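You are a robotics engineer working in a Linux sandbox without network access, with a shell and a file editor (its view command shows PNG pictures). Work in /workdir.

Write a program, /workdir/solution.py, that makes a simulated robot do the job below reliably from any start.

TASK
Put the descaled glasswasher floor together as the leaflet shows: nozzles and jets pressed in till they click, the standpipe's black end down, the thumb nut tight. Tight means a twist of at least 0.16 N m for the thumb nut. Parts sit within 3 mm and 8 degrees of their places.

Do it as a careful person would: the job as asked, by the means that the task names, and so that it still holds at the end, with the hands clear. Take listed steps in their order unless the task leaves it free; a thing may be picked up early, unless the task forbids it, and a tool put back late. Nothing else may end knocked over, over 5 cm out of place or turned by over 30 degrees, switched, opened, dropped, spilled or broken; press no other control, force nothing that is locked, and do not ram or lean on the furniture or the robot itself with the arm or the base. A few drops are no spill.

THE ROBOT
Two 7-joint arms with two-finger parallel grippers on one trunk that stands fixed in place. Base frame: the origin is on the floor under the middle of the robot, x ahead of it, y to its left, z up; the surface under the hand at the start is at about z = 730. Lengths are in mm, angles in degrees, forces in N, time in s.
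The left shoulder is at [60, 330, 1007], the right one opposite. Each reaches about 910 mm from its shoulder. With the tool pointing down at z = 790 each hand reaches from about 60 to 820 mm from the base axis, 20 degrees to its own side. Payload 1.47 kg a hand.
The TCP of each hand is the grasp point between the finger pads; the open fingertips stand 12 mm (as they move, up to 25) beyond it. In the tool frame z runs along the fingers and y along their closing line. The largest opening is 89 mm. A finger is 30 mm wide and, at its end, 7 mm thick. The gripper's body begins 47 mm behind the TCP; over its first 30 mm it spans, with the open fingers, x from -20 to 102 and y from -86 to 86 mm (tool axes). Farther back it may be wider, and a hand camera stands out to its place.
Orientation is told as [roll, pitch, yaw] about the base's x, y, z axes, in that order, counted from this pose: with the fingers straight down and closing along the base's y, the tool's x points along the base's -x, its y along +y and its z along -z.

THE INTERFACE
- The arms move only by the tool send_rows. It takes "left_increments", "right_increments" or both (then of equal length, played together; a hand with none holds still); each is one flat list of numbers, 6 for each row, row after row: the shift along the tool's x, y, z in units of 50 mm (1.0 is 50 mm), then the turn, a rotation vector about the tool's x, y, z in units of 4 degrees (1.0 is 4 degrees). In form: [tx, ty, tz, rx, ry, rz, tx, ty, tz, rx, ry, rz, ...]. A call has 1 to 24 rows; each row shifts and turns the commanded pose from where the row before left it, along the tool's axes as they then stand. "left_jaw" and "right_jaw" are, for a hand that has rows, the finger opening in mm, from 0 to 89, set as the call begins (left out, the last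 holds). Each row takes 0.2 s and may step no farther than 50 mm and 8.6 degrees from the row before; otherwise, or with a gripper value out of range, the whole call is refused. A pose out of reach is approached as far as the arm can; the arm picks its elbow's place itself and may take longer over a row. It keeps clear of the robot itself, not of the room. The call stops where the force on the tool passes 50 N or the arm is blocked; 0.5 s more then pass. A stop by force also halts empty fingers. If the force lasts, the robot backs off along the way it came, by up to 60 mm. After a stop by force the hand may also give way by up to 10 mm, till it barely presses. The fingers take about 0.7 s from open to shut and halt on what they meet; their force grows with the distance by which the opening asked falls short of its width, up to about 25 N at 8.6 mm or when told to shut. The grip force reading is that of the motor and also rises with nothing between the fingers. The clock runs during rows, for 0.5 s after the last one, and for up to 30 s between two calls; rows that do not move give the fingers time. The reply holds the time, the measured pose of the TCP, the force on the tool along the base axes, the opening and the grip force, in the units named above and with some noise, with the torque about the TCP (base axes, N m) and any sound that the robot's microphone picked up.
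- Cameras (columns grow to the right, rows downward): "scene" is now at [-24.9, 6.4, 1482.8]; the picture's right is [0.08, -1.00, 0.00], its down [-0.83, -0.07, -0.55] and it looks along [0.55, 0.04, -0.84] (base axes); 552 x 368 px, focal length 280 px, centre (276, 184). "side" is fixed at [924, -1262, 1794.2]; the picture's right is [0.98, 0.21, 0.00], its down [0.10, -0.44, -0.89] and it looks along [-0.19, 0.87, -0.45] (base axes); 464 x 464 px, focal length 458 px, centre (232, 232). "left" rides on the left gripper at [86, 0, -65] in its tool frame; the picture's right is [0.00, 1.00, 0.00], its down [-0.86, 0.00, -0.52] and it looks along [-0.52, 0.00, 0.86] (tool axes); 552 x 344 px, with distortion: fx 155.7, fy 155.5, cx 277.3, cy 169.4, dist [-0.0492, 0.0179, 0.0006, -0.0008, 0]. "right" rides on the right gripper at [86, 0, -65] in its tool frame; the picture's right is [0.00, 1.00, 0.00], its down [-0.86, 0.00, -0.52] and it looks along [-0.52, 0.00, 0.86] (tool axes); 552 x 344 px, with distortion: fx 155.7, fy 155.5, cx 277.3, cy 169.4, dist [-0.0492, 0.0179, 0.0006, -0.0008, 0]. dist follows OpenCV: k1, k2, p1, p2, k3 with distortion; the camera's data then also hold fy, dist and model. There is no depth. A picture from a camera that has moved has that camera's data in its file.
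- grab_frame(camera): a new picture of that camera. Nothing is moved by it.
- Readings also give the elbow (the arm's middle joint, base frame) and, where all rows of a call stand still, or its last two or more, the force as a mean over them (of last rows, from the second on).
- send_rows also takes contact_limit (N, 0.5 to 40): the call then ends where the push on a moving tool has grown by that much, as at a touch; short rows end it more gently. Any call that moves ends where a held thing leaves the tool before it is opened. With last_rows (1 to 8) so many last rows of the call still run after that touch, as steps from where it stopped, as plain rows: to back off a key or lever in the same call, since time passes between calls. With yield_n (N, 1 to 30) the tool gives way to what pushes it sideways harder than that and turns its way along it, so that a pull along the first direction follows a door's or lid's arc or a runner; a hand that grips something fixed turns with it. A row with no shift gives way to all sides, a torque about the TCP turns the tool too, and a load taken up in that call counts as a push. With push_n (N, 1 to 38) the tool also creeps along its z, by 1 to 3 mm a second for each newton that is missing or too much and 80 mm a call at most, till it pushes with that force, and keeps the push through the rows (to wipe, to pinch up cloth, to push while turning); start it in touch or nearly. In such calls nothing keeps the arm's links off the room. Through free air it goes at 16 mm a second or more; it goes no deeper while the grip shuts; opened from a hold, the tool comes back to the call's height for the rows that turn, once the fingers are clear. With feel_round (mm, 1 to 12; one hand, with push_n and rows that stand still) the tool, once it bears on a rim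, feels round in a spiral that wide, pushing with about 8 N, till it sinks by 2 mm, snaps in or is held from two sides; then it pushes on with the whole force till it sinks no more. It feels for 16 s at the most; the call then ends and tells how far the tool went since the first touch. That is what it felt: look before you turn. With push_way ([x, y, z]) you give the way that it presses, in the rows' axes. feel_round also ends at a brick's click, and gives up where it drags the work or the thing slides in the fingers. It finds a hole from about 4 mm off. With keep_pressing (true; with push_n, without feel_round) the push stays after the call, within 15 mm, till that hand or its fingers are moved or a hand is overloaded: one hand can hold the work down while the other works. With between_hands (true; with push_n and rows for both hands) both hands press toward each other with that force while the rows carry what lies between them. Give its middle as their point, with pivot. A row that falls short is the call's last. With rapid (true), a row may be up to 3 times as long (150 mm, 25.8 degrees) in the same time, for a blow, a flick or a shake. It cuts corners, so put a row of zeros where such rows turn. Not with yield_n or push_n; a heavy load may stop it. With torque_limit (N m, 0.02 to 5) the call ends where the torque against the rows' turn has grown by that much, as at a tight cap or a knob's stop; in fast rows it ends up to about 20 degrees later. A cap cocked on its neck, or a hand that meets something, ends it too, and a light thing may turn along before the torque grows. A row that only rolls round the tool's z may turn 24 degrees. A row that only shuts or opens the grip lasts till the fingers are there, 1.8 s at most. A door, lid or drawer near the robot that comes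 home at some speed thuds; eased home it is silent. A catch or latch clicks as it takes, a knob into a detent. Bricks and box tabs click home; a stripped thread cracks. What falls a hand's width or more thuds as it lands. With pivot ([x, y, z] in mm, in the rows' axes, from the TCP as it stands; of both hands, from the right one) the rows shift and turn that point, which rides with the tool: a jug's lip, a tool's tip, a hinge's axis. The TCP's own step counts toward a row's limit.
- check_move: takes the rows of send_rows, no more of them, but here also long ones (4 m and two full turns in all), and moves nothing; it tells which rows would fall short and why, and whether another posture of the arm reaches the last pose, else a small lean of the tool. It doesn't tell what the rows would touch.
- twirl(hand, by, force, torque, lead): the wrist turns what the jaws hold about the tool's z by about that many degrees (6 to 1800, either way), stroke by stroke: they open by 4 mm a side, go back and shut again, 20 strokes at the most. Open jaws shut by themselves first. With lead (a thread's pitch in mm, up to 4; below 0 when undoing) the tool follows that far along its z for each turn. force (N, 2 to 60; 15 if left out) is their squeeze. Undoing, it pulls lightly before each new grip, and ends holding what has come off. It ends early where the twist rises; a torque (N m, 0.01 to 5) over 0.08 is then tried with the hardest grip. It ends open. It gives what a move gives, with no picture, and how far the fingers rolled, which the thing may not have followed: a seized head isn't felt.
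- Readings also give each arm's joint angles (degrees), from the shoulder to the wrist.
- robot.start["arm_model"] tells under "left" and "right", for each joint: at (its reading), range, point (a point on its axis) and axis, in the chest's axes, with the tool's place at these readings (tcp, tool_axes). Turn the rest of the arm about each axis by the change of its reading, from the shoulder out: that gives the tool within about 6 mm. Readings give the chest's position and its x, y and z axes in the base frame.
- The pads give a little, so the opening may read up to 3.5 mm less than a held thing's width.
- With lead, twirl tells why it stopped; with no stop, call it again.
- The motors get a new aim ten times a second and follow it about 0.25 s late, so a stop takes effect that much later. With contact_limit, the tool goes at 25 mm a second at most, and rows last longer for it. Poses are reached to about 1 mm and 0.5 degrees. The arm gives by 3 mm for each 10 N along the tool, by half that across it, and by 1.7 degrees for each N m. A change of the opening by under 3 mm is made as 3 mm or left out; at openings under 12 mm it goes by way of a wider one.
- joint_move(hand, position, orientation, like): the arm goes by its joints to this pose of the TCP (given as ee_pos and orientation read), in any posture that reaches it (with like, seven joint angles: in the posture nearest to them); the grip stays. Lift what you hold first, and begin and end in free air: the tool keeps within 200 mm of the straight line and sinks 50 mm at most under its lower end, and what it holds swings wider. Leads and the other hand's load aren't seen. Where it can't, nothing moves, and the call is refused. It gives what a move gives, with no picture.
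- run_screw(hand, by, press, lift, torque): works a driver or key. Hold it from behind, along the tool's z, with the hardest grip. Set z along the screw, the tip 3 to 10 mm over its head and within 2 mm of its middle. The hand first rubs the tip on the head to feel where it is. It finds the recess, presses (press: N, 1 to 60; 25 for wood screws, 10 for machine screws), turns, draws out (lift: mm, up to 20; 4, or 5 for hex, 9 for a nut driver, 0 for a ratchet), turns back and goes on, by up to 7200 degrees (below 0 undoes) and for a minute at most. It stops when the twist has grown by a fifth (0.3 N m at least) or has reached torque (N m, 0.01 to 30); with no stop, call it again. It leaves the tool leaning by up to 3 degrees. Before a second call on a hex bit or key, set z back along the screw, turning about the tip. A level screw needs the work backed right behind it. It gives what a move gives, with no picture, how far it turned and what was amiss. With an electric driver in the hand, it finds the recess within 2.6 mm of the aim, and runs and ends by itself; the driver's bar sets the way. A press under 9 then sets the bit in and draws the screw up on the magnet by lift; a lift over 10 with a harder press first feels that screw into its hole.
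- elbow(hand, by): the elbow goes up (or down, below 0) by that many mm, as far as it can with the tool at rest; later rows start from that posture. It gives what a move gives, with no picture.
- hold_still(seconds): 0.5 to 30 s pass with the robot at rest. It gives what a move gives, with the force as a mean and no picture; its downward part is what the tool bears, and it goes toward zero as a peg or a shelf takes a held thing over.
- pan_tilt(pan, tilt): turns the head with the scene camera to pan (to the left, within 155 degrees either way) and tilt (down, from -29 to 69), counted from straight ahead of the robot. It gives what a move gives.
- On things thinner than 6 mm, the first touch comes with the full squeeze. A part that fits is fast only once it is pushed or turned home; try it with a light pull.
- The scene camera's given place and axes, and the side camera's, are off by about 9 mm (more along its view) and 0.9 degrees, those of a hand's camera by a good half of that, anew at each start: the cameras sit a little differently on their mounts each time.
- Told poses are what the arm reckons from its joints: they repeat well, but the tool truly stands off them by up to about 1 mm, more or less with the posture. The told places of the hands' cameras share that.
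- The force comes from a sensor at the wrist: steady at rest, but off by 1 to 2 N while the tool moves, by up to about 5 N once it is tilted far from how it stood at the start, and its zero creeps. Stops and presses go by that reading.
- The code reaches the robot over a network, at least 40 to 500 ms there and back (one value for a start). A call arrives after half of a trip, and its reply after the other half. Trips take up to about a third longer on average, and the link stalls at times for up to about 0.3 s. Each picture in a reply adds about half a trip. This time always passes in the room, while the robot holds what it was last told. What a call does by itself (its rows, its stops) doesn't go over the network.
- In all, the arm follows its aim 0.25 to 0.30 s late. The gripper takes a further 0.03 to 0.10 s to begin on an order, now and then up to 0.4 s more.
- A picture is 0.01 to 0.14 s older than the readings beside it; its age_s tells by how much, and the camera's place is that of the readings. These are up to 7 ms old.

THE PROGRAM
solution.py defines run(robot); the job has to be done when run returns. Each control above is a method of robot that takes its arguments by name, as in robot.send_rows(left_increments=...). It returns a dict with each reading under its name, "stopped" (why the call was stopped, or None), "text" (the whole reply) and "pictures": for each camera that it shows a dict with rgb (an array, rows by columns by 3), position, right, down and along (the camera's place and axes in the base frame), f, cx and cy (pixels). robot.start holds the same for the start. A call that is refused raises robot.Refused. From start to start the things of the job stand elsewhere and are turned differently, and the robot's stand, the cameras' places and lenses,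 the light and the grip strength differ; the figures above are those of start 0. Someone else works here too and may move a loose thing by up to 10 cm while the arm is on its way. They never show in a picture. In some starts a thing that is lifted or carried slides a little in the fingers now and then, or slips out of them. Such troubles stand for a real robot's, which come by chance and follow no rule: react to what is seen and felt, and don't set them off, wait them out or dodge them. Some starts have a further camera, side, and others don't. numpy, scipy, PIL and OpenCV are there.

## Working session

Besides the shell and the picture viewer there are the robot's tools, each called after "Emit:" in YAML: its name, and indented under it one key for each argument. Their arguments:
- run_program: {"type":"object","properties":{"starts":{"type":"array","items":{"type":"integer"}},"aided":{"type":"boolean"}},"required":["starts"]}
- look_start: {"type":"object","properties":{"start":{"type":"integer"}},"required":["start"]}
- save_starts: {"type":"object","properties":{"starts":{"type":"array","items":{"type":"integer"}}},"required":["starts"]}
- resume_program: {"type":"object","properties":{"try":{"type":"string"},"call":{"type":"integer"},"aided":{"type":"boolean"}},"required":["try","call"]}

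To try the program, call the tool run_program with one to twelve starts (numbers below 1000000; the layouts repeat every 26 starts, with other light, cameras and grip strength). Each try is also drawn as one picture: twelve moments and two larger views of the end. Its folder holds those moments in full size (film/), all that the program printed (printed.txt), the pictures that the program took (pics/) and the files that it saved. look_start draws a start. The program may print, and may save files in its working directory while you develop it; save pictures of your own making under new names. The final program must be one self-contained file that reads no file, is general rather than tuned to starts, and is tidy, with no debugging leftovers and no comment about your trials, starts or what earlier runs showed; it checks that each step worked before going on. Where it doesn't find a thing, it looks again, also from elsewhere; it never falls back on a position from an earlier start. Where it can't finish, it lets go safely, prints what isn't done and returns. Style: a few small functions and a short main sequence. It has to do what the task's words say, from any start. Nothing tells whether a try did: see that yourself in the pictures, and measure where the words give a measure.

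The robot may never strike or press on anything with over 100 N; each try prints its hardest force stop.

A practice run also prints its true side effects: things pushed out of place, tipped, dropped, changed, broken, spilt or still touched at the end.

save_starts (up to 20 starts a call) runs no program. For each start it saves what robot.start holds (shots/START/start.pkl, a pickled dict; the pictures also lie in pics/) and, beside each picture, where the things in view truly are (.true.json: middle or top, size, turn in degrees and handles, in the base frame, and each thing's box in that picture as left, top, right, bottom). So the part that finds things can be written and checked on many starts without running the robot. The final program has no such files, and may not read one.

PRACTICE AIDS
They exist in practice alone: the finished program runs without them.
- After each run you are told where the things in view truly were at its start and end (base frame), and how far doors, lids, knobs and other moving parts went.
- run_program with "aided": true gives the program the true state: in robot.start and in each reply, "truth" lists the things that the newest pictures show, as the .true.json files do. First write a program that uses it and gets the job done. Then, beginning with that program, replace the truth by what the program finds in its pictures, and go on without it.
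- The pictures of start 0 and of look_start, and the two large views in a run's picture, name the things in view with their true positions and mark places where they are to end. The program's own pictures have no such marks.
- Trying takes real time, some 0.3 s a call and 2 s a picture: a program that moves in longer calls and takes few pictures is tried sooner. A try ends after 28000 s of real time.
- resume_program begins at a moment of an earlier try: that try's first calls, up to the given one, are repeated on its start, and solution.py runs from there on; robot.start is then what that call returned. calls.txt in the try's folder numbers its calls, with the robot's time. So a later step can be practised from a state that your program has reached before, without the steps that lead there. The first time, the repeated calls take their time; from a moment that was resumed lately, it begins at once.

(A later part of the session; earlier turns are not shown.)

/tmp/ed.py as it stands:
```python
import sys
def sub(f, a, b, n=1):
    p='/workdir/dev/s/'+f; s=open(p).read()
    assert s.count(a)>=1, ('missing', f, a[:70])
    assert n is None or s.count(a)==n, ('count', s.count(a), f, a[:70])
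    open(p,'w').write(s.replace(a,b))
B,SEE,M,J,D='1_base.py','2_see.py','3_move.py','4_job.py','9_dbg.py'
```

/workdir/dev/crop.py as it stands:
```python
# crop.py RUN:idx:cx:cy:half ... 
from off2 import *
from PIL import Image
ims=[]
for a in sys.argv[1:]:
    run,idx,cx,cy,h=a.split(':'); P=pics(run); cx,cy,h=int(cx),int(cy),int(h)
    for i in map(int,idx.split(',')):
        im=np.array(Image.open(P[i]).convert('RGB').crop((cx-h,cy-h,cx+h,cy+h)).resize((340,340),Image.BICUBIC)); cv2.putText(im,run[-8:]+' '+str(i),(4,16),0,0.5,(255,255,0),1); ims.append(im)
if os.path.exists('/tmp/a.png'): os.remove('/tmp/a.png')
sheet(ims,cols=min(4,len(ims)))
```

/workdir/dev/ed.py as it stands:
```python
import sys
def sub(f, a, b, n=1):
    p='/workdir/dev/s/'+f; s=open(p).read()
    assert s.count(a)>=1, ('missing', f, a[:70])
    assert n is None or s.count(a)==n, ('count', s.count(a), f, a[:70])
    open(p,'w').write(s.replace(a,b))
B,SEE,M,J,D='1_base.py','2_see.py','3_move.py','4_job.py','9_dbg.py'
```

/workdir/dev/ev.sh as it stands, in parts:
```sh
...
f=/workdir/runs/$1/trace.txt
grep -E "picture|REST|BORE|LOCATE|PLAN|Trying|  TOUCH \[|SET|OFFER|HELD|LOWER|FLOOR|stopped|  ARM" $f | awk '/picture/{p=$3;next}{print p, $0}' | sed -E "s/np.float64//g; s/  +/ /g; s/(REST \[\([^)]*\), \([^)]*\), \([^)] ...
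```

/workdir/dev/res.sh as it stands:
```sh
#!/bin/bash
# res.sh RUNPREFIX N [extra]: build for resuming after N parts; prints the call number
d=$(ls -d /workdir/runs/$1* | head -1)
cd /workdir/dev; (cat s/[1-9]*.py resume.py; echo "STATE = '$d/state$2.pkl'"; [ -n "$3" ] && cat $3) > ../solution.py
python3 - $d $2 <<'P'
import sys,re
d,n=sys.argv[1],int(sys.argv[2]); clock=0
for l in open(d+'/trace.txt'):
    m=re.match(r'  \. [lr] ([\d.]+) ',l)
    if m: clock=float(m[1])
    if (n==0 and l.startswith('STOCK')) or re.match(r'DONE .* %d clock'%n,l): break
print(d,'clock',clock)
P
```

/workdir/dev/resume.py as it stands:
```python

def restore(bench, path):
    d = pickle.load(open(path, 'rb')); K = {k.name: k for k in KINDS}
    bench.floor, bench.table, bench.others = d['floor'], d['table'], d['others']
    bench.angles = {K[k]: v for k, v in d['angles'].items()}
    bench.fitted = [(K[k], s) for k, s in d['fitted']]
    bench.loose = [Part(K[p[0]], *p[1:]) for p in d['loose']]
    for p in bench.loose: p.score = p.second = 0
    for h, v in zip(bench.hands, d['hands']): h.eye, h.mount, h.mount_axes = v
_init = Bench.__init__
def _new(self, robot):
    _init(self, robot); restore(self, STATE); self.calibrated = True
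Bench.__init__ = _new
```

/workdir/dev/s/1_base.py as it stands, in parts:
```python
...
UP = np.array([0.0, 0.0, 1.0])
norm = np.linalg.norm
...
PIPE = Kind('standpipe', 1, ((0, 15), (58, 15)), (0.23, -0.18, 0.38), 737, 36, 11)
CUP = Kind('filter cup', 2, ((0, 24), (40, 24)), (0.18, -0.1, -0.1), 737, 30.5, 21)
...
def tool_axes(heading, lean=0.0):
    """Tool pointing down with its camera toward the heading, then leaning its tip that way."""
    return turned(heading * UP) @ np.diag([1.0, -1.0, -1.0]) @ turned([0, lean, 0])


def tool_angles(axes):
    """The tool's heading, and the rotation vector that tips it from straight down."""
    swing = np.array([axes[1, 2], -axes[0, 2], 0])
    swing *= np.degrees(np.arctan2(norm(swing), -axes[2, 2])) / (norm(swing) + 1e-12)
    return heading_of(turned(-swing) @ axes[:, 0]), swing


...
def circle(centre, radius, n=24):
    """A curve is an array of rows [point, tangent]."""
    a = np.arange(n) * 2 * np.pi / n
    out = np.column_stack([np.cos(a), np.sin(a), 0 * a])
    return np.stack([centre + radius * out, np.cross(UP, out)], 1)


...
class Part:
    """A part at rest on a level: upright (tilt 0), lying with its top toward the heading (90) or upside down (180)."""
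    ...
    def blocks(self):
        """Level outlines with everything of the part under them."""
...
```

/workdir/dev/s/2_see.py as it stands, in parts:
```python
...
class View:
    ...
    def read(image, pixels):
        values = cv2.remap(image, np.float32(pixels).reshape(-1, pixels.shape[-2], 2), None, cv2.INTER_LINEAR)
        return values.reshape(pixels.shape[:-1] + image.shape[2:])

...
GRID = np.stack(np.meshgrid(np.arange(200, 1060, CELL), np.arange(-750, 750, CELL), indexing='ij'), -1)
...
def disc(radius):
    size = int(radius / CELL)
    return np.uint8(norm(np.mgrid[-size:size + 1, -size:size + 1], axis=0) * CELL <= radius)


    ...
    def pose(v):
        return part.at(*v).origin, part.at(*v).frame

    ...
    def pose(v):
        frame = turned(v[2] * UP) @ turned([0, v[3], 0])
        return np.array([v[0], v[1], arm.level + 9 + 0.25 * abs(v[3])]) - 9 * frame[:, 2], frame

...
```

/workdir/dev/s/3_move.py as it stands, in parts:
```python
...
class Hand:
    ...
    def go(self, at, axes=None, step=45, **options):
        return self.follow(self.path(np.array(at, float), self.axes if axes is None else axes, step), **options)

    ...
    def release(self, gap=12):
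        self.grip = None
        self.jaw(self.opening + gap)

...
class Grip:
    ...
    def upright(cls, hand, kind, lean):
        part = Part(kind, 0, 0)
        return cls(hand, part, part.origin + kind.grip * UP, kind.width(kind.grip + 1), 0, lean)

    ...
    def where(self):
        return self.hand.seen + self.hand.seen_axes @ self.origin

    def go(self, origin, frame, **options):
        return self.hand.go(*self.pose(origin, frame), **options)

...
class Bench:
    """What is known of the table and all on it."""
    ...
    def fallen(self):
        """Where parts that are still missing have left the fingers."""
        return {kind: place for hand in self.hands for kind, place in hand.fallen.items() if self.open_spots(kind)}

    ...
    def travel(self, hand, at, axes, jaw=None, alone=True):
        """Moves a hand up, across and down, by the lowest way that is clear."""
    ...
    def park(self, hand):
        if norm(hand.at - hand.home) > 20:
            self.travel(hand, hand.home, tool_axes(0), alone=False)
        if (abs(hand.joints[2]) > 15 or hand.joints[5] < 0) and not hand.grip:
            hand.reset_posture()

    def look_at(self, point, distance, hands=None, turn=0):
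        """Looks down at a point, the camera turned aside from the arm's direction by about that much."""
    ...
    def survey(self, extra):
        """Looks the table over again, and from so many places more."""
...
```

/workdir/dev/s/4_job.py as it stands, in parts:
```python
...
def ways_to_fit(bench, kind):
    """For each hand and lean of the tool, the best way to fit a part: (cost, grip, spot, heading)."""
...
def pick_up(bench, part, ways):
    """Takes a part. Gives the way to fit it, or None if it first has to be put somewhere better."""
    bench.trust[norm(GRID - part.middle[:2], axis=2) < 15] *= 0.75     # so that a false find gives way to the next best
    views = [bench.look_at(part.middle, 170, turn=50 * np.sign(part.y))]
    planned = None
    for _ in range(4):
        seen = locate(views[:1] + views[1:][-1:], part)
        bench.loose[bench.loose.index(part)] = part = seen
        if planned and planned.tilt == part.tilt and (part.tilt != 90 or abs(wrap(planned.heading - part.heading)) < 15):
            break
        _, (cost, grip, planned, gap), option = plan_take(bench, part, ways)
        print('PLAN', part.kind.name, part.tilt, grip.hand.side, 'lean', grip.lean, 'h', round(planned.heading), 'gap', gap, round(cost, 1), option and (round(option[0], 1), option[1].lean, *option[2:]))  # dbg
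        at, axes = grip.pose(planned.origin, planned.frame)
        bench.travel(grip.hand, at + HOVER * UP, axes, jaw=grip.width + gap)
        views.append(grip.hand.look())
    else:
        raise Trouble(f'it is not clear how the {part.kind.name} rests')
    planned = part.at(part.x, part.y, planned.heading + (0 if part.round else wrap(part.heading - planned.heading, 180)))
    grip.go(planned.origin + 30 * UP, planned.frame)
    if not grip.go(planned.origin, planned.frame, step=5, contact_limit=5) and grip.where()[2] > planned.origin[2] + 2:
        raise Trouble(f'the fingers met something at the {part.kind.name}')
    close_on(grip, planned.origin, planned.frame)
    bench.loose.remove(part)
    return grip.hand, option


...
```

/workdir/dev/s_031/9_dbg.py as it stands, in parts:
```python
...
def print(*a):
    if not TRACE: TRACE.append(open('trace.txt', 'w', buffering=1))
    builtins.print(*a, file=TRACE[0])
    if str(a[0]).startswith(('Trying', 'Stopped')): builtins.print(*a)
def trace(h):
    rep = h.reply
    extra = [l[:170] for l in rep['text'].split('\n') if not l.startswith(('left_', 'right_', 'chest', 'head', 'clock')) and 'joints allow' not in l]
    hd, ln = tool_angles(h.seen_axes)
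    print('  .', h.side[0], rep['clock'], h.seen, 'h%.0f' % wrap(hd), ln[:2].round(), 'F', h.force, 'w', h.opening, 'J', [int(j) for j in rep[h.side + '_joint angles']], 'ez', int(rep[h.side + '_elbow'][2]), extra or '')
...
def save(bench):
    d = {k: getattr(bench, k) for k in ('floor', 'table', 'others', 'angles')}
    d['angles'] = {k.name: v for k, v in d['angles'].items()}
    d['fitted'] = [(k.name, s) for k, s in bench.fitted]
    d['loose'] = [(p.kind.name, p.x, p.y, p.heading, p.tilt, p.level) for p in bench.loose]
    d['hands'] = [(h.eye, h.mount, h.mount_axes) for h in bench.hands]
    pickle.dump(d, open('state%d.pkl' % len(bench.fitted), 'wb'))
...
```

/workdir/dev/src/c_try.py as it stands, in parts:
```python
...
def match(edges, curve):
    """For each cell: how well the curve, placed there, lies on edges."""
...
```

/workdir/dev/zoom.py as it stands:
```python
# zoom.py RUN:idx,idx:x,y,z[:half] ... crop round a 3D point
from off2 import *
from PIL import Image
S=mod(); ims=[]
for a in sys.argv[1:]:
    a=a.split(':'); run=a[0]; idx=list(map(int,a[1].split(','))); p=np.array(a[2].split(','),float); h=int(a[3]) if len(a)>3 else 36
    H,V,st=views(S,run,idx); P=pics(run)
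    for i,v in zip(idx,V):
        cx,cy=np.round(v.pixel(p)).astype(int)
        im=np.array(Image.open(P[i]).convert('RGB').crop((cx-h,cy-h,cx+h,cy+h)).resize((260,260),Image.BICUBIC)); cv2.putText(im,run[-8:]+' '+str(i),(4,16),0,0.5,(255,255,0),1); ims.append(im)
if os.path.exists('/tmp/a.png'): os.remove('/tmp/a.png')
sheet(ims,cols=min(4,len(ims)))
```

View /workdir/runs/033_start74/film.png

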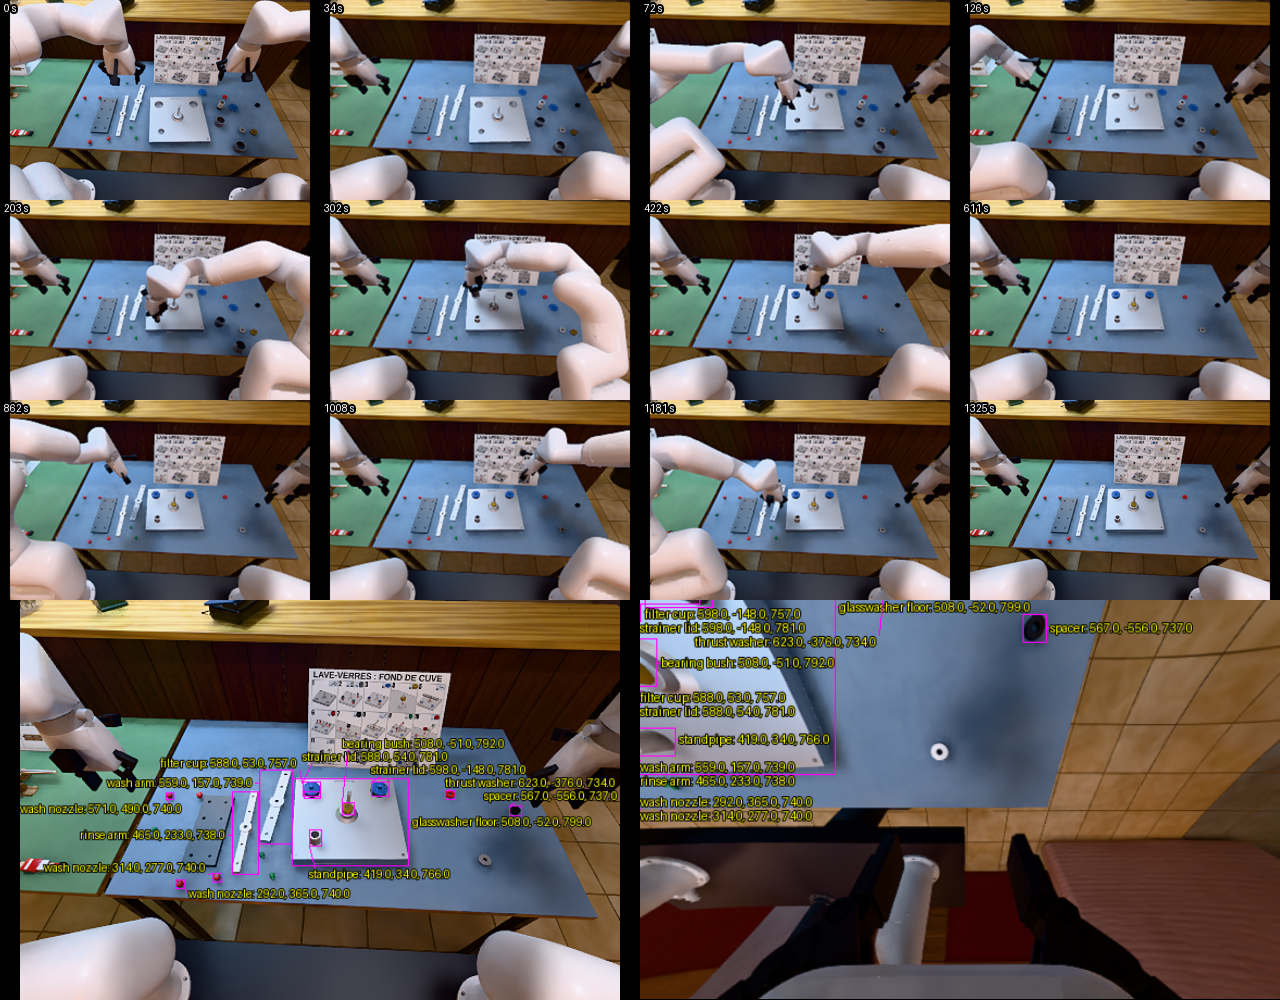

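```bash
cd /workdir/dev && f(){ grep -vE "WAY|picture" ../runs/033_start$1/trace.txt | grep -B$3 -E "$2" | sed -E 's/ J \[[^]]*\] ez [0-9]+//; s/np.float64//g; s/; the commanded pose.*//; s/the force on the tool changed by as much as was asked/TOUCH/' | cut -c1-170; echo; }; f 53 slipped 5; f 60 slipped 5; f 57 missed 9;  f 55 missed 9; f 76 missed 9; f 61 missed 7; f 53 "met some" 8
```

```text
  LOCATE rinse arm 0 [615.48 332.36  -0.14] [0.96] 730.0
  . l 887.4 [615.97 332.21 787.4 ] h-0 [ 0. -0.] F [ 0.  -1.   0.3] w 49.7 
  . l 889.6 [616.27 332.51 758.5 ] h-0 [ 0. -0.] F [ 0.2 -0.8  0.3] w 49.7 
  . l 891.3 [616.07 332.41 758.4 ] h0 [ 0. -0.] F [ 0.4 -1.1  0.8] w 33.9 
  . l 893.3 [615.37 155.71 901.4 ] h-25 [-0. -0.] F [-0.6 -0.9  1. ] w 0.0 ['stopped in row 6 (left hand): the held thing left the tool
Trying again: the rinse arm slipped out of the fingers

  LOCATE washer 0 [ 704.55 -313.55    0.  ] [0.94] 730.0
  . r 1153.9 [ 703.67 -313.76  788.7 ] h0 [  0. -10.] F [-0.5 -0.2 -0.1] w 45.2 
  . r 1155.7 [ 703.57 -313.76  758.7 ] h0 [  0. -10.] F [-0.5 -0.2  0. ] w 45.2 
  . r 1156.9 [ 703.57 -313.76  758.9 ] h0 [  0. -10.] F [-0.4 -0.3  0. ] w 28.1 
  . r 1158.7 [ 681.07 -113.16  858.3 ] h17 [ 3. -9.] F [-0.5  0.1 -0.2] w 0.0 ['stopped in row 6 (right hand): the held thing left the tool
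Trying again: the washer slipped out of the fingers

PLANS [(1.5)]
PLAN wash arm 0 left lean 0 h 356 gap 16 0.0 ((1.5), 0, (0, 0), 270)
  . l 343.7 [609.05 265.84 812.  ] h-4 [-0. -0.] F [ 0.2  0.2 -0.1] w 60.0 
  . l 344.8 [608.75 265.74 811.6 ] h-4 [-0. -0.] F [0.4 0.3 0. ] w 60.0 
  LOCATE wash arm 0 [609.3  265.55 176.01] [0.77] 730.0
  . l 345.9 [609.15 265.24 786.9 ] h-4 [-0.  0.] F [ 0.1  0.4 -0.1] w 60.0 
  . l 347.8 [609.35 265.44 756.8 ] h-4 [-0.  0.] F [0.2 0.4 0.2] w 60.0 
  . l 349.3 [609.25 265.74 758.2 ] h-4 [-0. -0.] F [-1.   0.6  3. ] w 29.9 
  . l 351.2 [609.15 265.64 758.2 ] h-4 [ 0. -0.] F [0.2 0.1 0.1] w 53.6 
Trying again: the fingers missed the wash arm

PLANS [(0.9)]
PLAN strainer lid 0 right lean 0 h 15 gap 16 0.0 ((0.9), 0, (-100, -85), 45)
  . r 334.7 [ 503.6  -149.92  823.6 ] h15 [0. 0.] F [0.  0.5 0.1] w 29.5 
  . r 336.1 [ 503.8  -150.02  823.5 ] h15 [0. 0.] F [0.  0.5 0. ] w 29.5 
  LOCATE strainer lid 0 [ 502.85 -149.93   -0.  ] [0.7] 730.0
  . r 338.0 [ 502.8  -149.82  798.  ] h15 [0. 0.] F [-0.4  0.4  0.1] w 29.5 
  . r 340.3 [ 503.2  -150.02  767.9 ] h15 [0. 0.] F [-0.1  0.5  0.4] w 29.5 
  . r 341.8 [ 503.1  -150.02  767.9 ] h15 [0. 0.] F [-0.2  0.3  0.3] w 0.0 
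  . r 343.4 [ 503.1  -150.02  767.9 ] h15 [0. 0.] F [-0.1  0.2  0.3] w 24.0 
Trying again: the fingers missed the strainer lid

PLANS [(1.2)]
PLAN strainer lid 0 right lean 0 h 345 gap 16 0.0 ((1.2), 0, (-100, -85), 45)
  . r 290.1 [ 725.4  -424.49  823.2 ] h-15 [0. 0.] F [-0.3  0.2  0. ] w 29.4 
  . r 291.5 [ 725.2  -424.49  822.7 ] h-15 [0. 0.] F [-0.2  0.   0. ] w 29.4 
  LOCATE strainer lid 0 [ 724.55 -424.73   -0.  ] [0.65] 730.0
  . r 293.3 [ 723.9  -424.49  797.2 ] h-15 [0. 0.] F [-0.3  0.2 -0.2] w 29.4 
  . r 295.4 [ 724.3  -423.79  767.4 ] h-15 [0. 0.] F [0.1 0.3 0. ] w 29.4 
  . r 297.2 [ 724.2  -424.09  767.5 ] h-15 [0. 0.] F [-0.2  0.2  0.2] w 0.0 
  . r 298.9 [ 724.2  -424.09  767.5 ] h-15 [0. 0.] F [-0.1  0.3  0.2] w 24.0 
Trying again: the fingers missed the strainer lid

  . l 861.4 [742.47 155.51 811.5 ] h-104 [-0. -0.] F [-0.1  0.  -0.1] w 22.9 
  REST [29. 34. 43.  6.  6.  6. 53. 35. 36. 38.]
  LOCATE jet 90 [746.29 173.48  74.24] [0.86] 730.0
  . l 863.5 [740.87 155.71 786.7 ] h-106 [-0.  0.] F [ 0.  -0.2 -0.2] w 22.9 
  . l 865.5 [741.07 155.51 756.5 ] h-106 [-0.  0.] F [-0.3  0.1  0.1] w 22.9 
  . l 867.6 [741.37 155.61 755.7 ] h-106 [-0.  0.] F [ 0.   0.  -0.1] w 0.0 
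  . l 868.8 [741.47 155.61 755.7 ] h-106 [-0.  0.] F [ 0.   0.3 -0.1] w 16.7 
Trying again: the fingers missed the jet

PLANS [(96.9), (52.7), (inf)]
PLAN jet 90 left lean 40 h 311 gap 10 35.8 None
  . l 1423.7 [573.37 377.01 815.3 ] h-49 [-30. -26.] F [ 0.3 -0.4  0.2] w 24.1 
  . l 1425.1 [573.27 376.81 815.1 ] h-49 [-30. -26.] F [ 0.3 -0.5  0.2] w 24.1 
  REST [49. 54.  7. 73. 48. 47. 48. 82.  7.  6.]
  LOCATE jet 90 [574.92 375.37 310.49] [0.84] 730.0
  . l 1427.2 [571.97 377.21 789.7 ] h-50 [-31. -26.] F [-0.1 -0.9  0.3] w 24.1 
  . l 1429.5 [572.57 377.31 766.3 ] h-49 [-30. -26.] F [ 0.  -0.5  0. ] w 24.1 ["stopped in row 6 (left hand): TOUCH
Trying again: the fingers met something at the jet
```

```bash
cd /workdir/dev && for s in 57 55 76 61 53; do echo == $s; grep -E "Trying|LOCATE|STOCK|RACK" ../runs/033_start$s/trace.txt | grep -A3 -B1 Trying | cut -c1-250; done; grep -h "^  \. [lr]" ../runs/03[013]*/trace.txt >/dev/null; python3 - <<'EOF'
import re,glob
# widths after closing on and lifting the arms
for f in sorted(glob.glob('/workdir/runs/03[013]_*/trace.txt')):
    L=open(f).read().split('\n'); out=[]
    for i,l in enumerate(L):
        if re.match(r'PLAN (wash) arm',l):
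            w=[]
            for m in L[i:i+16]:
                if m.startswith(('  HELD','Trying')): break
                k=re.match(r'  \. [lr] [\d.]+ \[(.*?)\].* w ([\d.]+)',m)
                if k and float(k[2])<47: w.append('%s@%.0f'%(k[2],float(k[1].split()[2])))
            out.append(' '.join(w))
    print(f.split('/')[3][-5:],' | '.join(out))
EOF
```

```text
== 57
  LOCATE wash arm 0 [609.3  265.55 176.01] [0.77] 730.0
Trying again: the fingers missed the wash arm
RACK [610. 436.   0.] 0.54
STOCK 13 of 13 arm(634,348) 0.76/0.29 arm(696,258) 0.65/0.27 nut(458,-436) 0.72/0.23 washer(462,-162) 0.68/0.00 nozzle(458,370) 0.67/0.11 spacer(714,-368) 0.66/0.10 nozzle(542,554) 0.57/0.11 jet(458,432) 0.52/0.12 jet(452,202) 0.44/0.12 jet(802,344) 
  LOCATE wash arm 0 [693.19 258.6  175.69] [0.74] 730.0
== 55
  LOCATE strainer lid 0 [ 502.85 -149.93   -0.  ] [0.7] 730.0
Trying again: the fingers missed the strainer lid
RACK [560. 436.   0.] 0.54
STOCK 15 of 15 arm(528,296) 0.74/0.31 arm(740,152) 0.62/0.25 bush(604,-196) 0.78/0.11 nut(632,-290) 0.64/0.20 spacer(428,-166) 0.62/0.12 washer(492,-422) 0.62/0.00 lid(490,-240) 0.62/0.00 nozzle(472,354) 0.61/0.12 jet(432,538) 0.57/0.00 jet(408,346) 
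  LOCATE strainer lid 0 [ 489.83 -239.68   -0.  ] [0.73] 730.0
== 76
  LOCATE strainer lid 0 [ 724.55 -424.73   -0.  ] [0.65] 730.0
Trying again: the fingers missed the strainer lid
RACK [610. 434.   0.] 0.55
STOCK 15 of 15 arm(636,338) 0.72/0.30 arm(624,250) 0.68/0.27 nut(488,-186) 0.82/0.20 bush(698,-172) 0.76/0.13 washer(436,-112) 0.74/0.00 nozzle(444,290) 0.64/0.00 nozzle(516,518) 0.62/0.00 spacer(796,-286) 0.61/0.10 jet(448,406) 0.57/0.13 lid(646,-39
  LOCATE strainer lid 0 [ 646.62 -389.8    -0.  ] [0.61] 730.0
== 61
  LOCATE jet 90 [746.29 173.48  74.24] [0.86] 730.0
Trying again: the fingers missed the jet
RACK [658. 334.   0.] 0.7
STOCK 5 of 5 nut(604,-496) 0.80/0.24 washer(688,-292) 0.62/0.00 jet(484,358) 0.59/0.15 jet(810,90) 0.40/0.15 jet(662,460) 0.34/0.15
  LOCATE jet 90 [807.18  89.84 178.13] [0.86] 730.0
== 53
  LOCATE filter cup 0 [ 513.33 -175.04    0.  ] [0.02] 730.0
Trying again: the filter cup is not where it was
RACK [610. 436.   0.] 0.45
STOCK 17 of 17 arm(616,334) 0.75/0.31 arm(576,264) 0.66/0.26 cup(566,-146) 0.78/0.21 nozzle(488,516) 0.71/0.21 spacer(774,-134) 0.67/0.15 lid(746,-226) 0.64/0.00 lid(638,-348) 0.56/0.00 bush(432,-98) 0.55/0.12 jet(532,498) 0.54/0.00 nut(556,-332) 0.5
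  LOCATE filter cup 0 [ 565.26 -146.45   -0.  ] [0.84] 730.0
--
  LOCATE rinse arm 0 [615.48 332.36  -0.14] [0.96] 730.0
Trying again: the rinse arm slipped out of the fingers
RACK [612. 434.   0.] 0.45
STOCK 7 of 7 arm(620,240) 0.68/0.23 nut(556,-332) 0.56/0.27 jet(532,498) 0.53/0.08 jet(616,566) 0.43/0.08 jet(578,372) 0.42/0.08 washer(766,-424) 0.41/0.00 jet(682,542) 0.33/0.08
  LOCATE rinse arm 0 [619.58 238.37   6.89] [0.91] 730.0
--
  LOCATE jet 90 [574.92 375.37 310.49] [0.84] 730.0
Trying again: the fingers met something at the jet
RACK [610. 440. 178.] 0.48
STOCK 3 of 3 nut(556,-332) 0.52/0.17 washer(766,-424) 0.43/0.00 jet(578,372) 0.35/0.13
  LOCATE jet 90 [575.9  374.96 309.47] [0.8] 730.0
art17 44.1@757 44.1@782 44.1@984 44.1@909 44.1@910
art18 43.9@757 43.9@807 43.9@935 43.9@911
art21 43.9@757 43.9@807 43.9@935 43.9@910 43.9@910
art22 44.0@757 44.0@782 44.0@960 44.0@909 44.0@910
art23 44.0@760 44.0@808 44.0@938 44.0@914
art24 43.9@757 43.9@807 43.9@960 43.9@911 43.9@910
art25 
art27 44.1@758 44.1@783 44.1@960 44.1@911 44.1@911
art30 44.0@757 44.0@807 44.0@985 44.0@910 44.0@910
art32 44.0@757 44.0@781 44.0@959 44.0@909 44.0@909
art33 44.0@760 44.0@810 44.0@988 44.0@913 44.0@913
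tart6 44.0@757 44.0@807 44.0@935 44.0@910 44.0@910
art25 44.0@757 44.0@807 44.0@960 44.0@910 44.0@910
art36 44.1@760 44.1@810 44.1@987 44.1@912 44.1@912
art37 44.0@760 44.0@809 44.0@938 44.0@914 44.0@914
art38 44.1@757 44.1@807 44.1@935 44.1@911 44.1@910
art39 44.0@758 44.0@782 44.0@961 44.0@911 44.0@911
art40 44.0@757 44.0@807 44.0@934 44.0@910 44.0@910
art41 44.0@761 44.0@785 44.0@963 44.0@914 44.0@914
art42 44.2@760 44.2@810 44.2@963 44.2@913 44.2@913
art45 43.9@759 43.9@810 43.9@962 43.9@912 43.9@912
art46 43.9@758 43.9@808 43.9@936 43.9@912 43.9@911
art47 44.0@758 44.0@807 44.0@935 44.0@910 44.0@910
art59 
art52 43.9@758 43.9@782 43.9@960 43.9@910 43.9@910
art53 44.1@757 44.1@782 44.1@960 44.1@910 44.1@910
art54 43.9@760 43.9@809 43.9@962 43.9@912 43.9@912
art55 44.0@759 44.0@784 44.0@937 44.0@911 44.0@911
art56 43.9@758 43.9@807 43.9@986 43.9@912 43.9@911
art57 29.9@758 | 44.0@757 44.0@782 44.0@960 44.0@910 44.0@910
art58 44.0@757 44.0@782 44.0@960 44.0@910 44.0@910
art60 44.0@758 44.0@808 44.0@936 44.0@910 44.0@911
art61 44.0@761 44.0@810 43.6@940 43.6@914 43.6@915
art74 44.0@757 16.0@808 | 44.0@761 39.2@810 | 30.0@757
art76 44.2@757 44.2@807 44.2@959 44.2@910 44.2@910
art85 43.9@760 43.9@860 43.9@938 43.9@913 43.9@913
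```

```bash
cd /workdir/dev && cat > /tmp/e.py <<'EOF'
from ed import *
sub(J, '''    bench.trust[norm(GRID - part.middle[:2], axis=2) < 15] *= 0.75     # so that a false find gives way to the next best
''', '''    if not part.kind.bar:   # so that a false find gives way to the next best
        bench.trust[norm(GRID - part.middle[:2], axis=2) < 20] *= 0.75
''')
EOF
python3 /tmp/e.py; sed -i 's/    bench.angles = {K/    bench.trust = np.ones(GRID.shape[:2])\n    bench.angles = {K/' resume.py
cat > x_tumble.py <<'EOF'


def topple(bench, kind, lean=80, turn=0):
    ways = ways_to_fit(bench, kind)
    part = min([p for p in bench.loose if p.kind is kind and not p.tilt], key=lambda p: p.x)
    hand, option = pick_up(bench, part, ways)
    grip = hand.grip
    free = cv2.erode(bench.table, disc(90)) * bench.free(bench.blocks(), 70)
    x, y = min(GRID[::10, ::10][free[::10, ::10] > 0], key=lambda p: norm(p - [520, -300]))
    bench.travel(hand, *grip.pose(np.array([x, y, 800.]), upright(tool_angles(hand.axes)[0])))
    h, _ = tool_angles(hand.axes)
    at = np.array([x, y, 815.])
    hand.go(at, tool_axes(90 + turn, 0))
    hand.go(at, tool_axes(90 + turn, grip.lean + lean))
    hand.go(at - 25 * UP, step=5, contact_limit=3)
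    hand.fallen[kind] = grip.where()
    hand.release(30)
    hand.go(hand.at + 100 * UP)
    bench.park(hand)
    p = Part(kind, *hand.fallen[kind][:2], 0, 90)
    bench.others = bench.others + [circle([p.x, p.y, 780], 45)]
    for t in (-70, 0, 70):
        bench.look_at(p.middle, 170, turn=t)


def run(robot):
    bench = Bench(robot)
    topple(bench, PIPE, 60)
    topple(bench, CUP, 60, -30)
    bench.survey(2)
    bench.others = bench.others[:21]
    save(bench)
EOF
./res.sh 033_start52 0 x_tumble.py; grep -n "" ../runs/033_start52/calls.txt | sed -n '44,62p'
```

```text
/workdir/runs/033_start52 clock 81.9
44:44 71.9 s send_rows
45:45 72.9 s send_rows
46:46 73.0 s grab_frame
47:47 77.8 s send_rows
48:48 78.8 s send_rows
49:49 78.9 s grab_frame
50:50 80.9 s send_rows
51:51 81.9 s send_rows
52:52 82.0 s grab_frame
53:53 114.2 s send_rows
54:54 115.3 s send_rows
55:55 116.3 s send_rows
56:56 116.3 s grab_frame
57:57 118.6 s send_rows
58:58 119.6 s send_rows
59:59 119.7 s grab_frame
60:60 120.5 s send_rows
61:61 122.5 s send_rows
62:62 124.2 s send_rows
```

Emit:
resume_program:
  try: "033_start52"
  call: 52

```text
start 52: the program crashed; ended at 150 s after 43 calls; force stops 0; side effects: gw cup0 is still touched; picture: runs/034_start52/film.png
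truly, at the start (base frame, mm): glasswasher floor middle [465.0, 50.0, 799.0], turned -90.0 degrees; filter cup middle [341.0, -155.0, 750.0], turned -20.0 degrees; strainer lid middle [313.0, -319.0, 741.0], turned 163.0 degrees; filter cup middle [644.0, -157.0, 750.0], turned -60.0 degrees; strainer lid middle [592.0, -375.0, 741.0], turned 153.0 degrees; standpipe middle [507.0, -170.0, 759.0], turned 11.0 degrees; bearing bush middle [663.0, -34.0, 737.0], turned 78.0 degrees; wash arm middle [472.0, 266.0, 739.0], turned -3.0 degrees; spacer middle [399.0, -237.0, 737.0], turned 19.0 degrees; rinse arm middle [482.0, 343.0, 738.0], turned 1.0 degrees; thrust washer middle [622.0, -298.0, 734.0], turned -62.0 degrees; wash nozzle middle [440.0, 533.0, 740.0], turned 162.0 degrees; wash nozzle middle [619.0, 470.0, 740.0], turned 173.0 degrees; wash nozzle middle [310.0, 503.0, 740.0], turned -26.0 degrees; wash nozzle middle [597.0, 524.0, 740.0], turned -41.0 degrees; rinse jet middle [314.0, 362.0, 737.0], turned -102.0 degrees
truly, at the end (base frame, mm): glasswasher floor middle [465.0, 50.0, 799.0], turned -90.0 degrees; filter cup middle [339.0, -157.0, 750.0], turned -19.0 degrees; strainer lid middle [313.0, -319.0, 741.0], turned 163.0 degrees; filter cup middle [644.0, -157.0, 750.0], turned -60.0 degrees; strainer lid middle [592.0, -375.0, 741.0], turned 153.0 degrees; standpipe middle [551.0, -296.0, 745.0], turned 7.0 degrees; bearing bush middle [663.0, -34.0, 737.0], turned 78.0 degrees; wash arm middle [472.0, 266.0, 739.0], turned -3.0 degrees; spacer middle [399.0, -237.0, 737.0], turned 19.0 degrees; rinse arm middle [482.0, 343.0, 738.0], turned 1.0 degrees; thrust washer middle [622.0, -298.0, 734.0], turned -62.0 degrees; wash nozzle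 middle [619.0, 470.0, 740.0], turned 173.0 degrees; rinse jet middle [314.0, 362.0, 737.0], turned -102.0 degrees; rinse jet middle [653.0, 241.0, 737.0], turned 62.0 degrees; rinse jet middle [672.0, 539.0, 737.0], turned 75.0 degrees; thumb nut middle [361.0, -411.0, 738.0], turned -83.0 degrees
Traceback (most recent call last):
  File "solution.py", line 1397, in run
    topple(bench, CUP, 60, -30)
    ~~~~~~^^^^^^^^^^^^^^^^^^^^^
  File "solution.py", line 1378, in topple
    bench.travel(hand, *grip.pose(np.array([x, y, 800.]), upright(tool_angles(hand.axes)[0])))
    ~~~~~~~~~~~~^^^^^^^^^^^^^^^^^^^^^^^^^^^^^^^^^^^^^^^^^^^^^^^^^^^^^^^^^^^^^^^^^^^^^^^^^^^^^^
  File "solution.py", line 808, in travel
    raise Trouble('there is no clear way')
<run_path>.Trouble: there is no clear way
```

```bash
cd /workdir/dev && grep -E "^STOCK" ../runs/033_start52/trace.txt | cut -c1-520; grep -E "PLAN|  \. [lr]" ../runs/034_start52/trace.txt | tail -32 | cut -c1-100; python3 crop.py 034_start52:2,3,4:276:170:70
```

```text
STOCK 19 of 19 arm(480,342) 0.72/0.22 arm(472,266) 0.65/0.22 standpipe(506,-170) 0.88/0.44 bush(662,-34) 0.80/0.10 nut(360,-412) 0.76/0.17 cup(340,-156) 0.74/0.20 cup(642,-158) 0.73/0.20 washer(622,-298) 0.70/0.00 nozzle(596,522) 0.57/0.11 spacer(400,-238) 0.55/0.14 lid(592,-374) 0.53/0.00 nozzle(440,530) 0.52/0.11 lid(312,-320) 0.49/0.00 jet(318,458) 0.47/0.00 jet(312,364) 0.43/0.00 nozzle(306,506) 0.43/0.11 jet(670,534) 0.40/0.00 jet(652,238) 0.40/0.00 nozzle(614,466) 0.32/0.11
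PLANS [np.float64(0.0)]
PLAN standpipe 0 right lean 0 h 15 gap 16 0.0 (np.float64(0.0), 0, (90, 85), 30)
  . r 94.1 [ 505.22 -170.25  845.5 ] h15 [-0. -0.] F [ 0.9  0.1 -0.1] w 45.9 J [-20, 13, 41, 125, -1
  . r 95.0 [ 505.62 -170.25  845.4 ] h15 [-0. -0.] F [ 0.5  0.2 -0.5] w 45.9 J [-20, 13, 40, 125, -1
  . r 95.9 [ 505.32 -170.65  821.1 ] h15 [-0.  0.] F [ 0.2  0.2 -0.6] w 45.9 J [-20, 17, 41, 126, -1
  . r 97.9 [ 505.72 -170.45  790.5 ] h15 [-0.  0.] F [ 0.5 -0.3 -0.7] w 45.9 J [-18, 21, 38, 126, -2
  . r 100.0 [ 505.52 -170.25  790.5 ] h15 [-0.  0.] F [ 0.5  0.3 -0.6] w 30.0 J [-18, 21, 38, 126, -
  . r 101.5 [ 519.52 -309.55  860.7 ] h15 [-0.  0.] F [0.4 0.1 0. ] w 30.0 J [-35, 8, 38, 127, -7, 4
  . r 104.3 [ 520.12 -309.85  815.  ] h90 [-0.  0.] F [ 1.   0.2 -0.6] w 30.0 J [-43, 17, 46, 129, -
  . r 106.6 [ 519.72 -309.55  815.4 ] h90 [60.  0.] F [-1.5  0.8 -1.5] w 30.0 J [-76, 54, 61, 119, 1
  . r 108.4 [ 520.42 -310.35  790.3 ] h90 [60.  0.] F [-1.   0.6 -1.2] w 30.0 J [-74, 56, 59, 118, 1
  . r 109.8 [ 520.32 -310.25  790.3 ] h90 [60.  0.] F [-1.2  0.6 -1.1] w 60.1 J [-74, 56, 59, 118, 1
  . r 111.0 [ 519.52 -310.55  890.3 ] h90 [60. -0.] F [-1.4  1.1 -1.3] w 60.1 J [-82, 46, 70, 120, 1
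  . r 114.7 [ 400.12 -450.15  999.6 ] h-0 [0. 0.] F [ 0.7  0.5 -0.2] w 60.1 J [-150, 30, 138, 132, -
  . r 118.3 [ 399.82 -450.05 1000.3 ] h-0 [-0. -0.] F [1.  0.  0.3] w 60.1 J [-18, -22, 0, 133, 0, 6
  . r 121.0 [ 511.62 -242.15  822.7 ] h-61 [-13.  -7.] F [ 0.8 -0.1  0.5] w 70.0 J [-11, 11, 27, 131
  . r 122.0 [ 511.32 -242.05  823.6 ] h-61 [-13.  -7.] F [1.  0.  0.2] w 70.0 J [-11, 11, 27, 131, -
  . r 124.9 [ 492.72 -261.65  841.4 ] h9 [-0. -0.] F [ 0.5 -0.3 -0.1] w 70.0 J [-26, 6, 35, 133, -5,
  . r 125.9 [ 492.82 -261.65  841.2 ] h9 [-0.  0.] F [ 0.5 -0.4 -0.5] w 70.0 J [-26, 6, 35, 133, -5,
  . r 128.9 [ 517.62 -274.35  823.2 ] h79 [15. -3.] F [ 0.3  0.4 -0.7] w 70.0 J [-45, 14, 48, 133, 7
  . r 129.8 [ 517.62 -274.15  823.3 ] h79 [15. -3.] F [ 0.4  0.8 -0.3] w 70.0 J [-45, 14, 48, 133, 7
  . r 133.9 [ 313.22 -147.15  846.6 ] h-18 [0. 0.] F [ 0.6  0.2 -0.5] w 70.0 J [-25, -38, 63, 155, 4
  . r 134.8 [ 312.92 -147.55  847.3 ] h-18 [0. 0.] F [ 0.4 -0.1 -0.4] w 70.0 J [-25, -38, 62, 155, 4
PLANS [np.float64(1.3)]
PLAN filter cup 0 left lean 0 h 300 gap 16 0.4 (np.float64(0.9), 0, (100, -85), 315)
  . r 138.1 [ 400.12 -449.15 1000.7 ] h-0 [0. 0.] F [ 0.4  0.1 -0.5] w 70.0 J [-47, -24, 24, 133, 10
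  . r 139.5 [ 400.02 -449.15  999.9 ] h-0 [0. 0.] F [ 0.2  0.2 -0.5] w 70.0 J [-18, -22, 0, 133, 0, 
  . l 143.7 [ 338.98 -154.35  840.6 ] h-60 [-0. -0.] F [ 0.2  0.1 -0.2] w 64.0 J [28, 30, 36, 104, -
  . l 145.4 [ 338.08 -155.45  839.3 ] h-60 [ 0. -0.] F [ 0.3 -0.1 -0.3] w 64.0 J [28, 30, 36, 104, -
  . l 146.3 [ 338.48 -156.75  813.6 ] h-60 [ 0. -0.] F [ 0.1  0.2 -0.2] w 64.0 J [29, 33, 34, 104, -
  . l 148.3 [ 338.68 -155.45  783.5 ] h-60 [ 0. -0.] F [ 0.2  0.  -0.3] w 64.0 J [31, 36, 32, 105, -
  . l 150.0 [ 338.48 -155.85  783.6 ] h-60 [ 0. -0.] F [ 0.1  0.3 -0.1] w 46.9 J [31, 36, 32, 105, -
```

View /tmp/a.png

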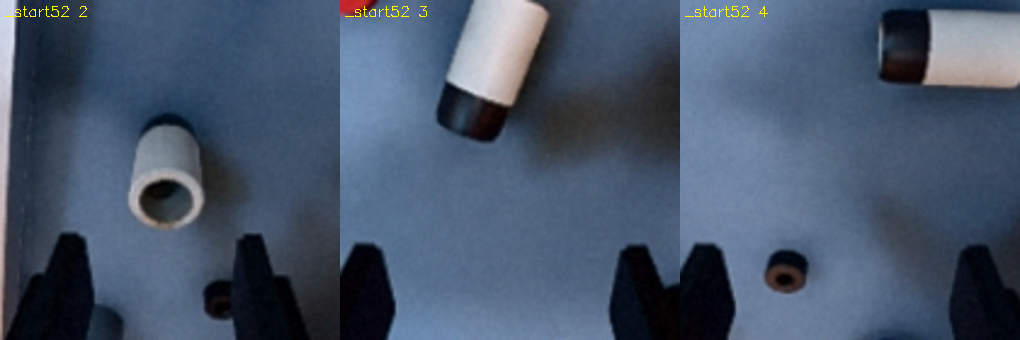

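```bash
cd /workdir/dev && python3 - <<'EOF'
s=open('x_tumble.py').read()
s=s.replace("key=lambda p: p.x)","key=lambda p: -p.x)")
s=s.replace("    bench.travel(hand, *grip.pose(np.array([x, y, 800.])","    if kind is CUP: x, y = 700., -200.\n    bench.travel(hand, *grip.pose(np.array([x, y, 800.])")
s=s.replace("topple(bench, CUP, 60, -30)","topple(bench, CUP, 65, 10)").replace("at = np.array([x, y, 815.])","at = np.array([x, y, 815. + 5 * (kind is CUP)])")
s=s.replace("        bench.look_at(p.middle, 170, turn=t)","        bench.look_at(p.middle, 200, turn=t)")
open('x_tumble.py','w').write(s)
EOF
./res.sh 033_start52 0 x_tumble.py
```

```text
/workdir/runs/033_start52 clock 81.9
```

Emit:
resume_program:
  try: "033_start52"
  call: 52

```text
start 52: the program ran to its end; ended at 242 s after 103 calls; force stops 0; side effects: none; picture: runs/035_start52/film.png
truly, at the start (base frame, mm): glasswasher floor middle [465.0, 50.0, 799.0], turned -90.0 degrees; filter cup middle [341.0, -155.0, 750.0], turned -20.0 degrees; strainer lid middle [313.0, -319.0, 741.0], turned 163.0 degrees; filter cup middle [644.0, -157.0, 750.0], turned -60.0 degrees; strainer lid middle [592.0, -375.0, 741.0], turned 153.0 degrees; standpipe middle [507.0, -170.0, 759.0], turned 11.0 degrees; bearing bush middle [663.0, -34.0, 737.0], turned 78.0 degrees; wash arm middle [472.0, 266.0, 739.0], turned -3.0 degrees; spacer middle [399.0, -237.0, 737.0], turned 19.0 degrees; rinse arm middle [482.0, 343.0, 738.0], turned 1.0 degrees; thrust washer middle [622.0, -298.0, 734.0], turned -62.0 degrees; wash nozzle middle [440.0, 533.0, 740.0], turned 162.0 degrees; wash nozzle middle [619.0, 470.0, 740.0], turned 173.0 degrees; wash nozzle middle [310.0, 503.0, 740.0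], turned -26.0 degrees; wash nozzle middle [597.0, 524.0, 740.0], turned -41.0 degrees; rinse jet middle [314.0, 362.0, 737.0], turned -102.0 degrees
truly, at the end (base frame, mm): glasswasher floor middle [465.0, 50.0, 799.0], turned -90.0 degrees; filter cup middle [341.0, -155.0, 750.0], turned -20.0 degrees; strainer lid middle [313.0, -319.0, 741.0], turned 163.0 degrees; filter cup middle [686.0, -130.0, 750.0], turned 27.0 degrees; strainer lid middle [592.0, -375.0, 741.0], turned 153.0 degrees; standpipe middle [549.0, -294.0, 745.0], turned 5.0 degrees; bearing bush middle [663.0, -34.0, 737.0], turned 78.0 degrees; wash arm middle [472.0, 266.0, 739.0], turned -3.0 degrees; spacer middle [399.0, -237.0, 737.0], turned 19.0 degrees; rinse arm middle [482.0, 343.0, 738.0], turned 1.0 degrees; thrust washer middle [622.0, -298.0, 734.0], turned -62.0 degrees; wash nozzle middle [440.0, 533.0, 740.0], turned 162.0 degrees; wash nozzle middle [619.0, 470.0, 740.0], turned 173.0 degrees; wash nozzle middle [597.0, 524.0, 740.0], turned -41.0 degrees; rinse jet middle [314.0, 362.0, 737.0], turned -102.0 degrees; rinse jet middle [318.0, 456.0, 737.0], turned -143.0 degrees
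```

```bash
cd /workdir/dev && grep -E "^STOCK" ../runs/035_start52/trace.txt | cut -c1-520; python3 zoom.py 035_start52:5,6,7,8,9:686,-130,750:50 035_start52:3:549,-294,745:50
```

```text
STOCK 19 of 19 arm(480,342) 0.72/0.25 arm(472,266) 0.66/0.24 nut(360,-412) 0.81/0.23 bush(662,-34) 0.76/0.10 cup(686,-130) 0.75/0.20 cup(342,-156) 0.72/0.20 washer(622,-298) 0.70/0.00 nozzle(596,522) 0.57/0.11 spacer(400,-236) 0.56/0.16 lid(312,-320) 0.55/0.00 lid(592,-374) 0.54/0.00 nozzle(440,530) 0.51/0.11 nozzle(306,506) 0.44/0.11 jet(318,458) 0.43/0.00 jet(314,364) 0.42/0.00 jet(668,534) 0.41/0.00 jet(652,240) 0.40/0.00 standpipe(386,-408) 0.34/0.23 nozzle(614,464) 0.33/0.11
```

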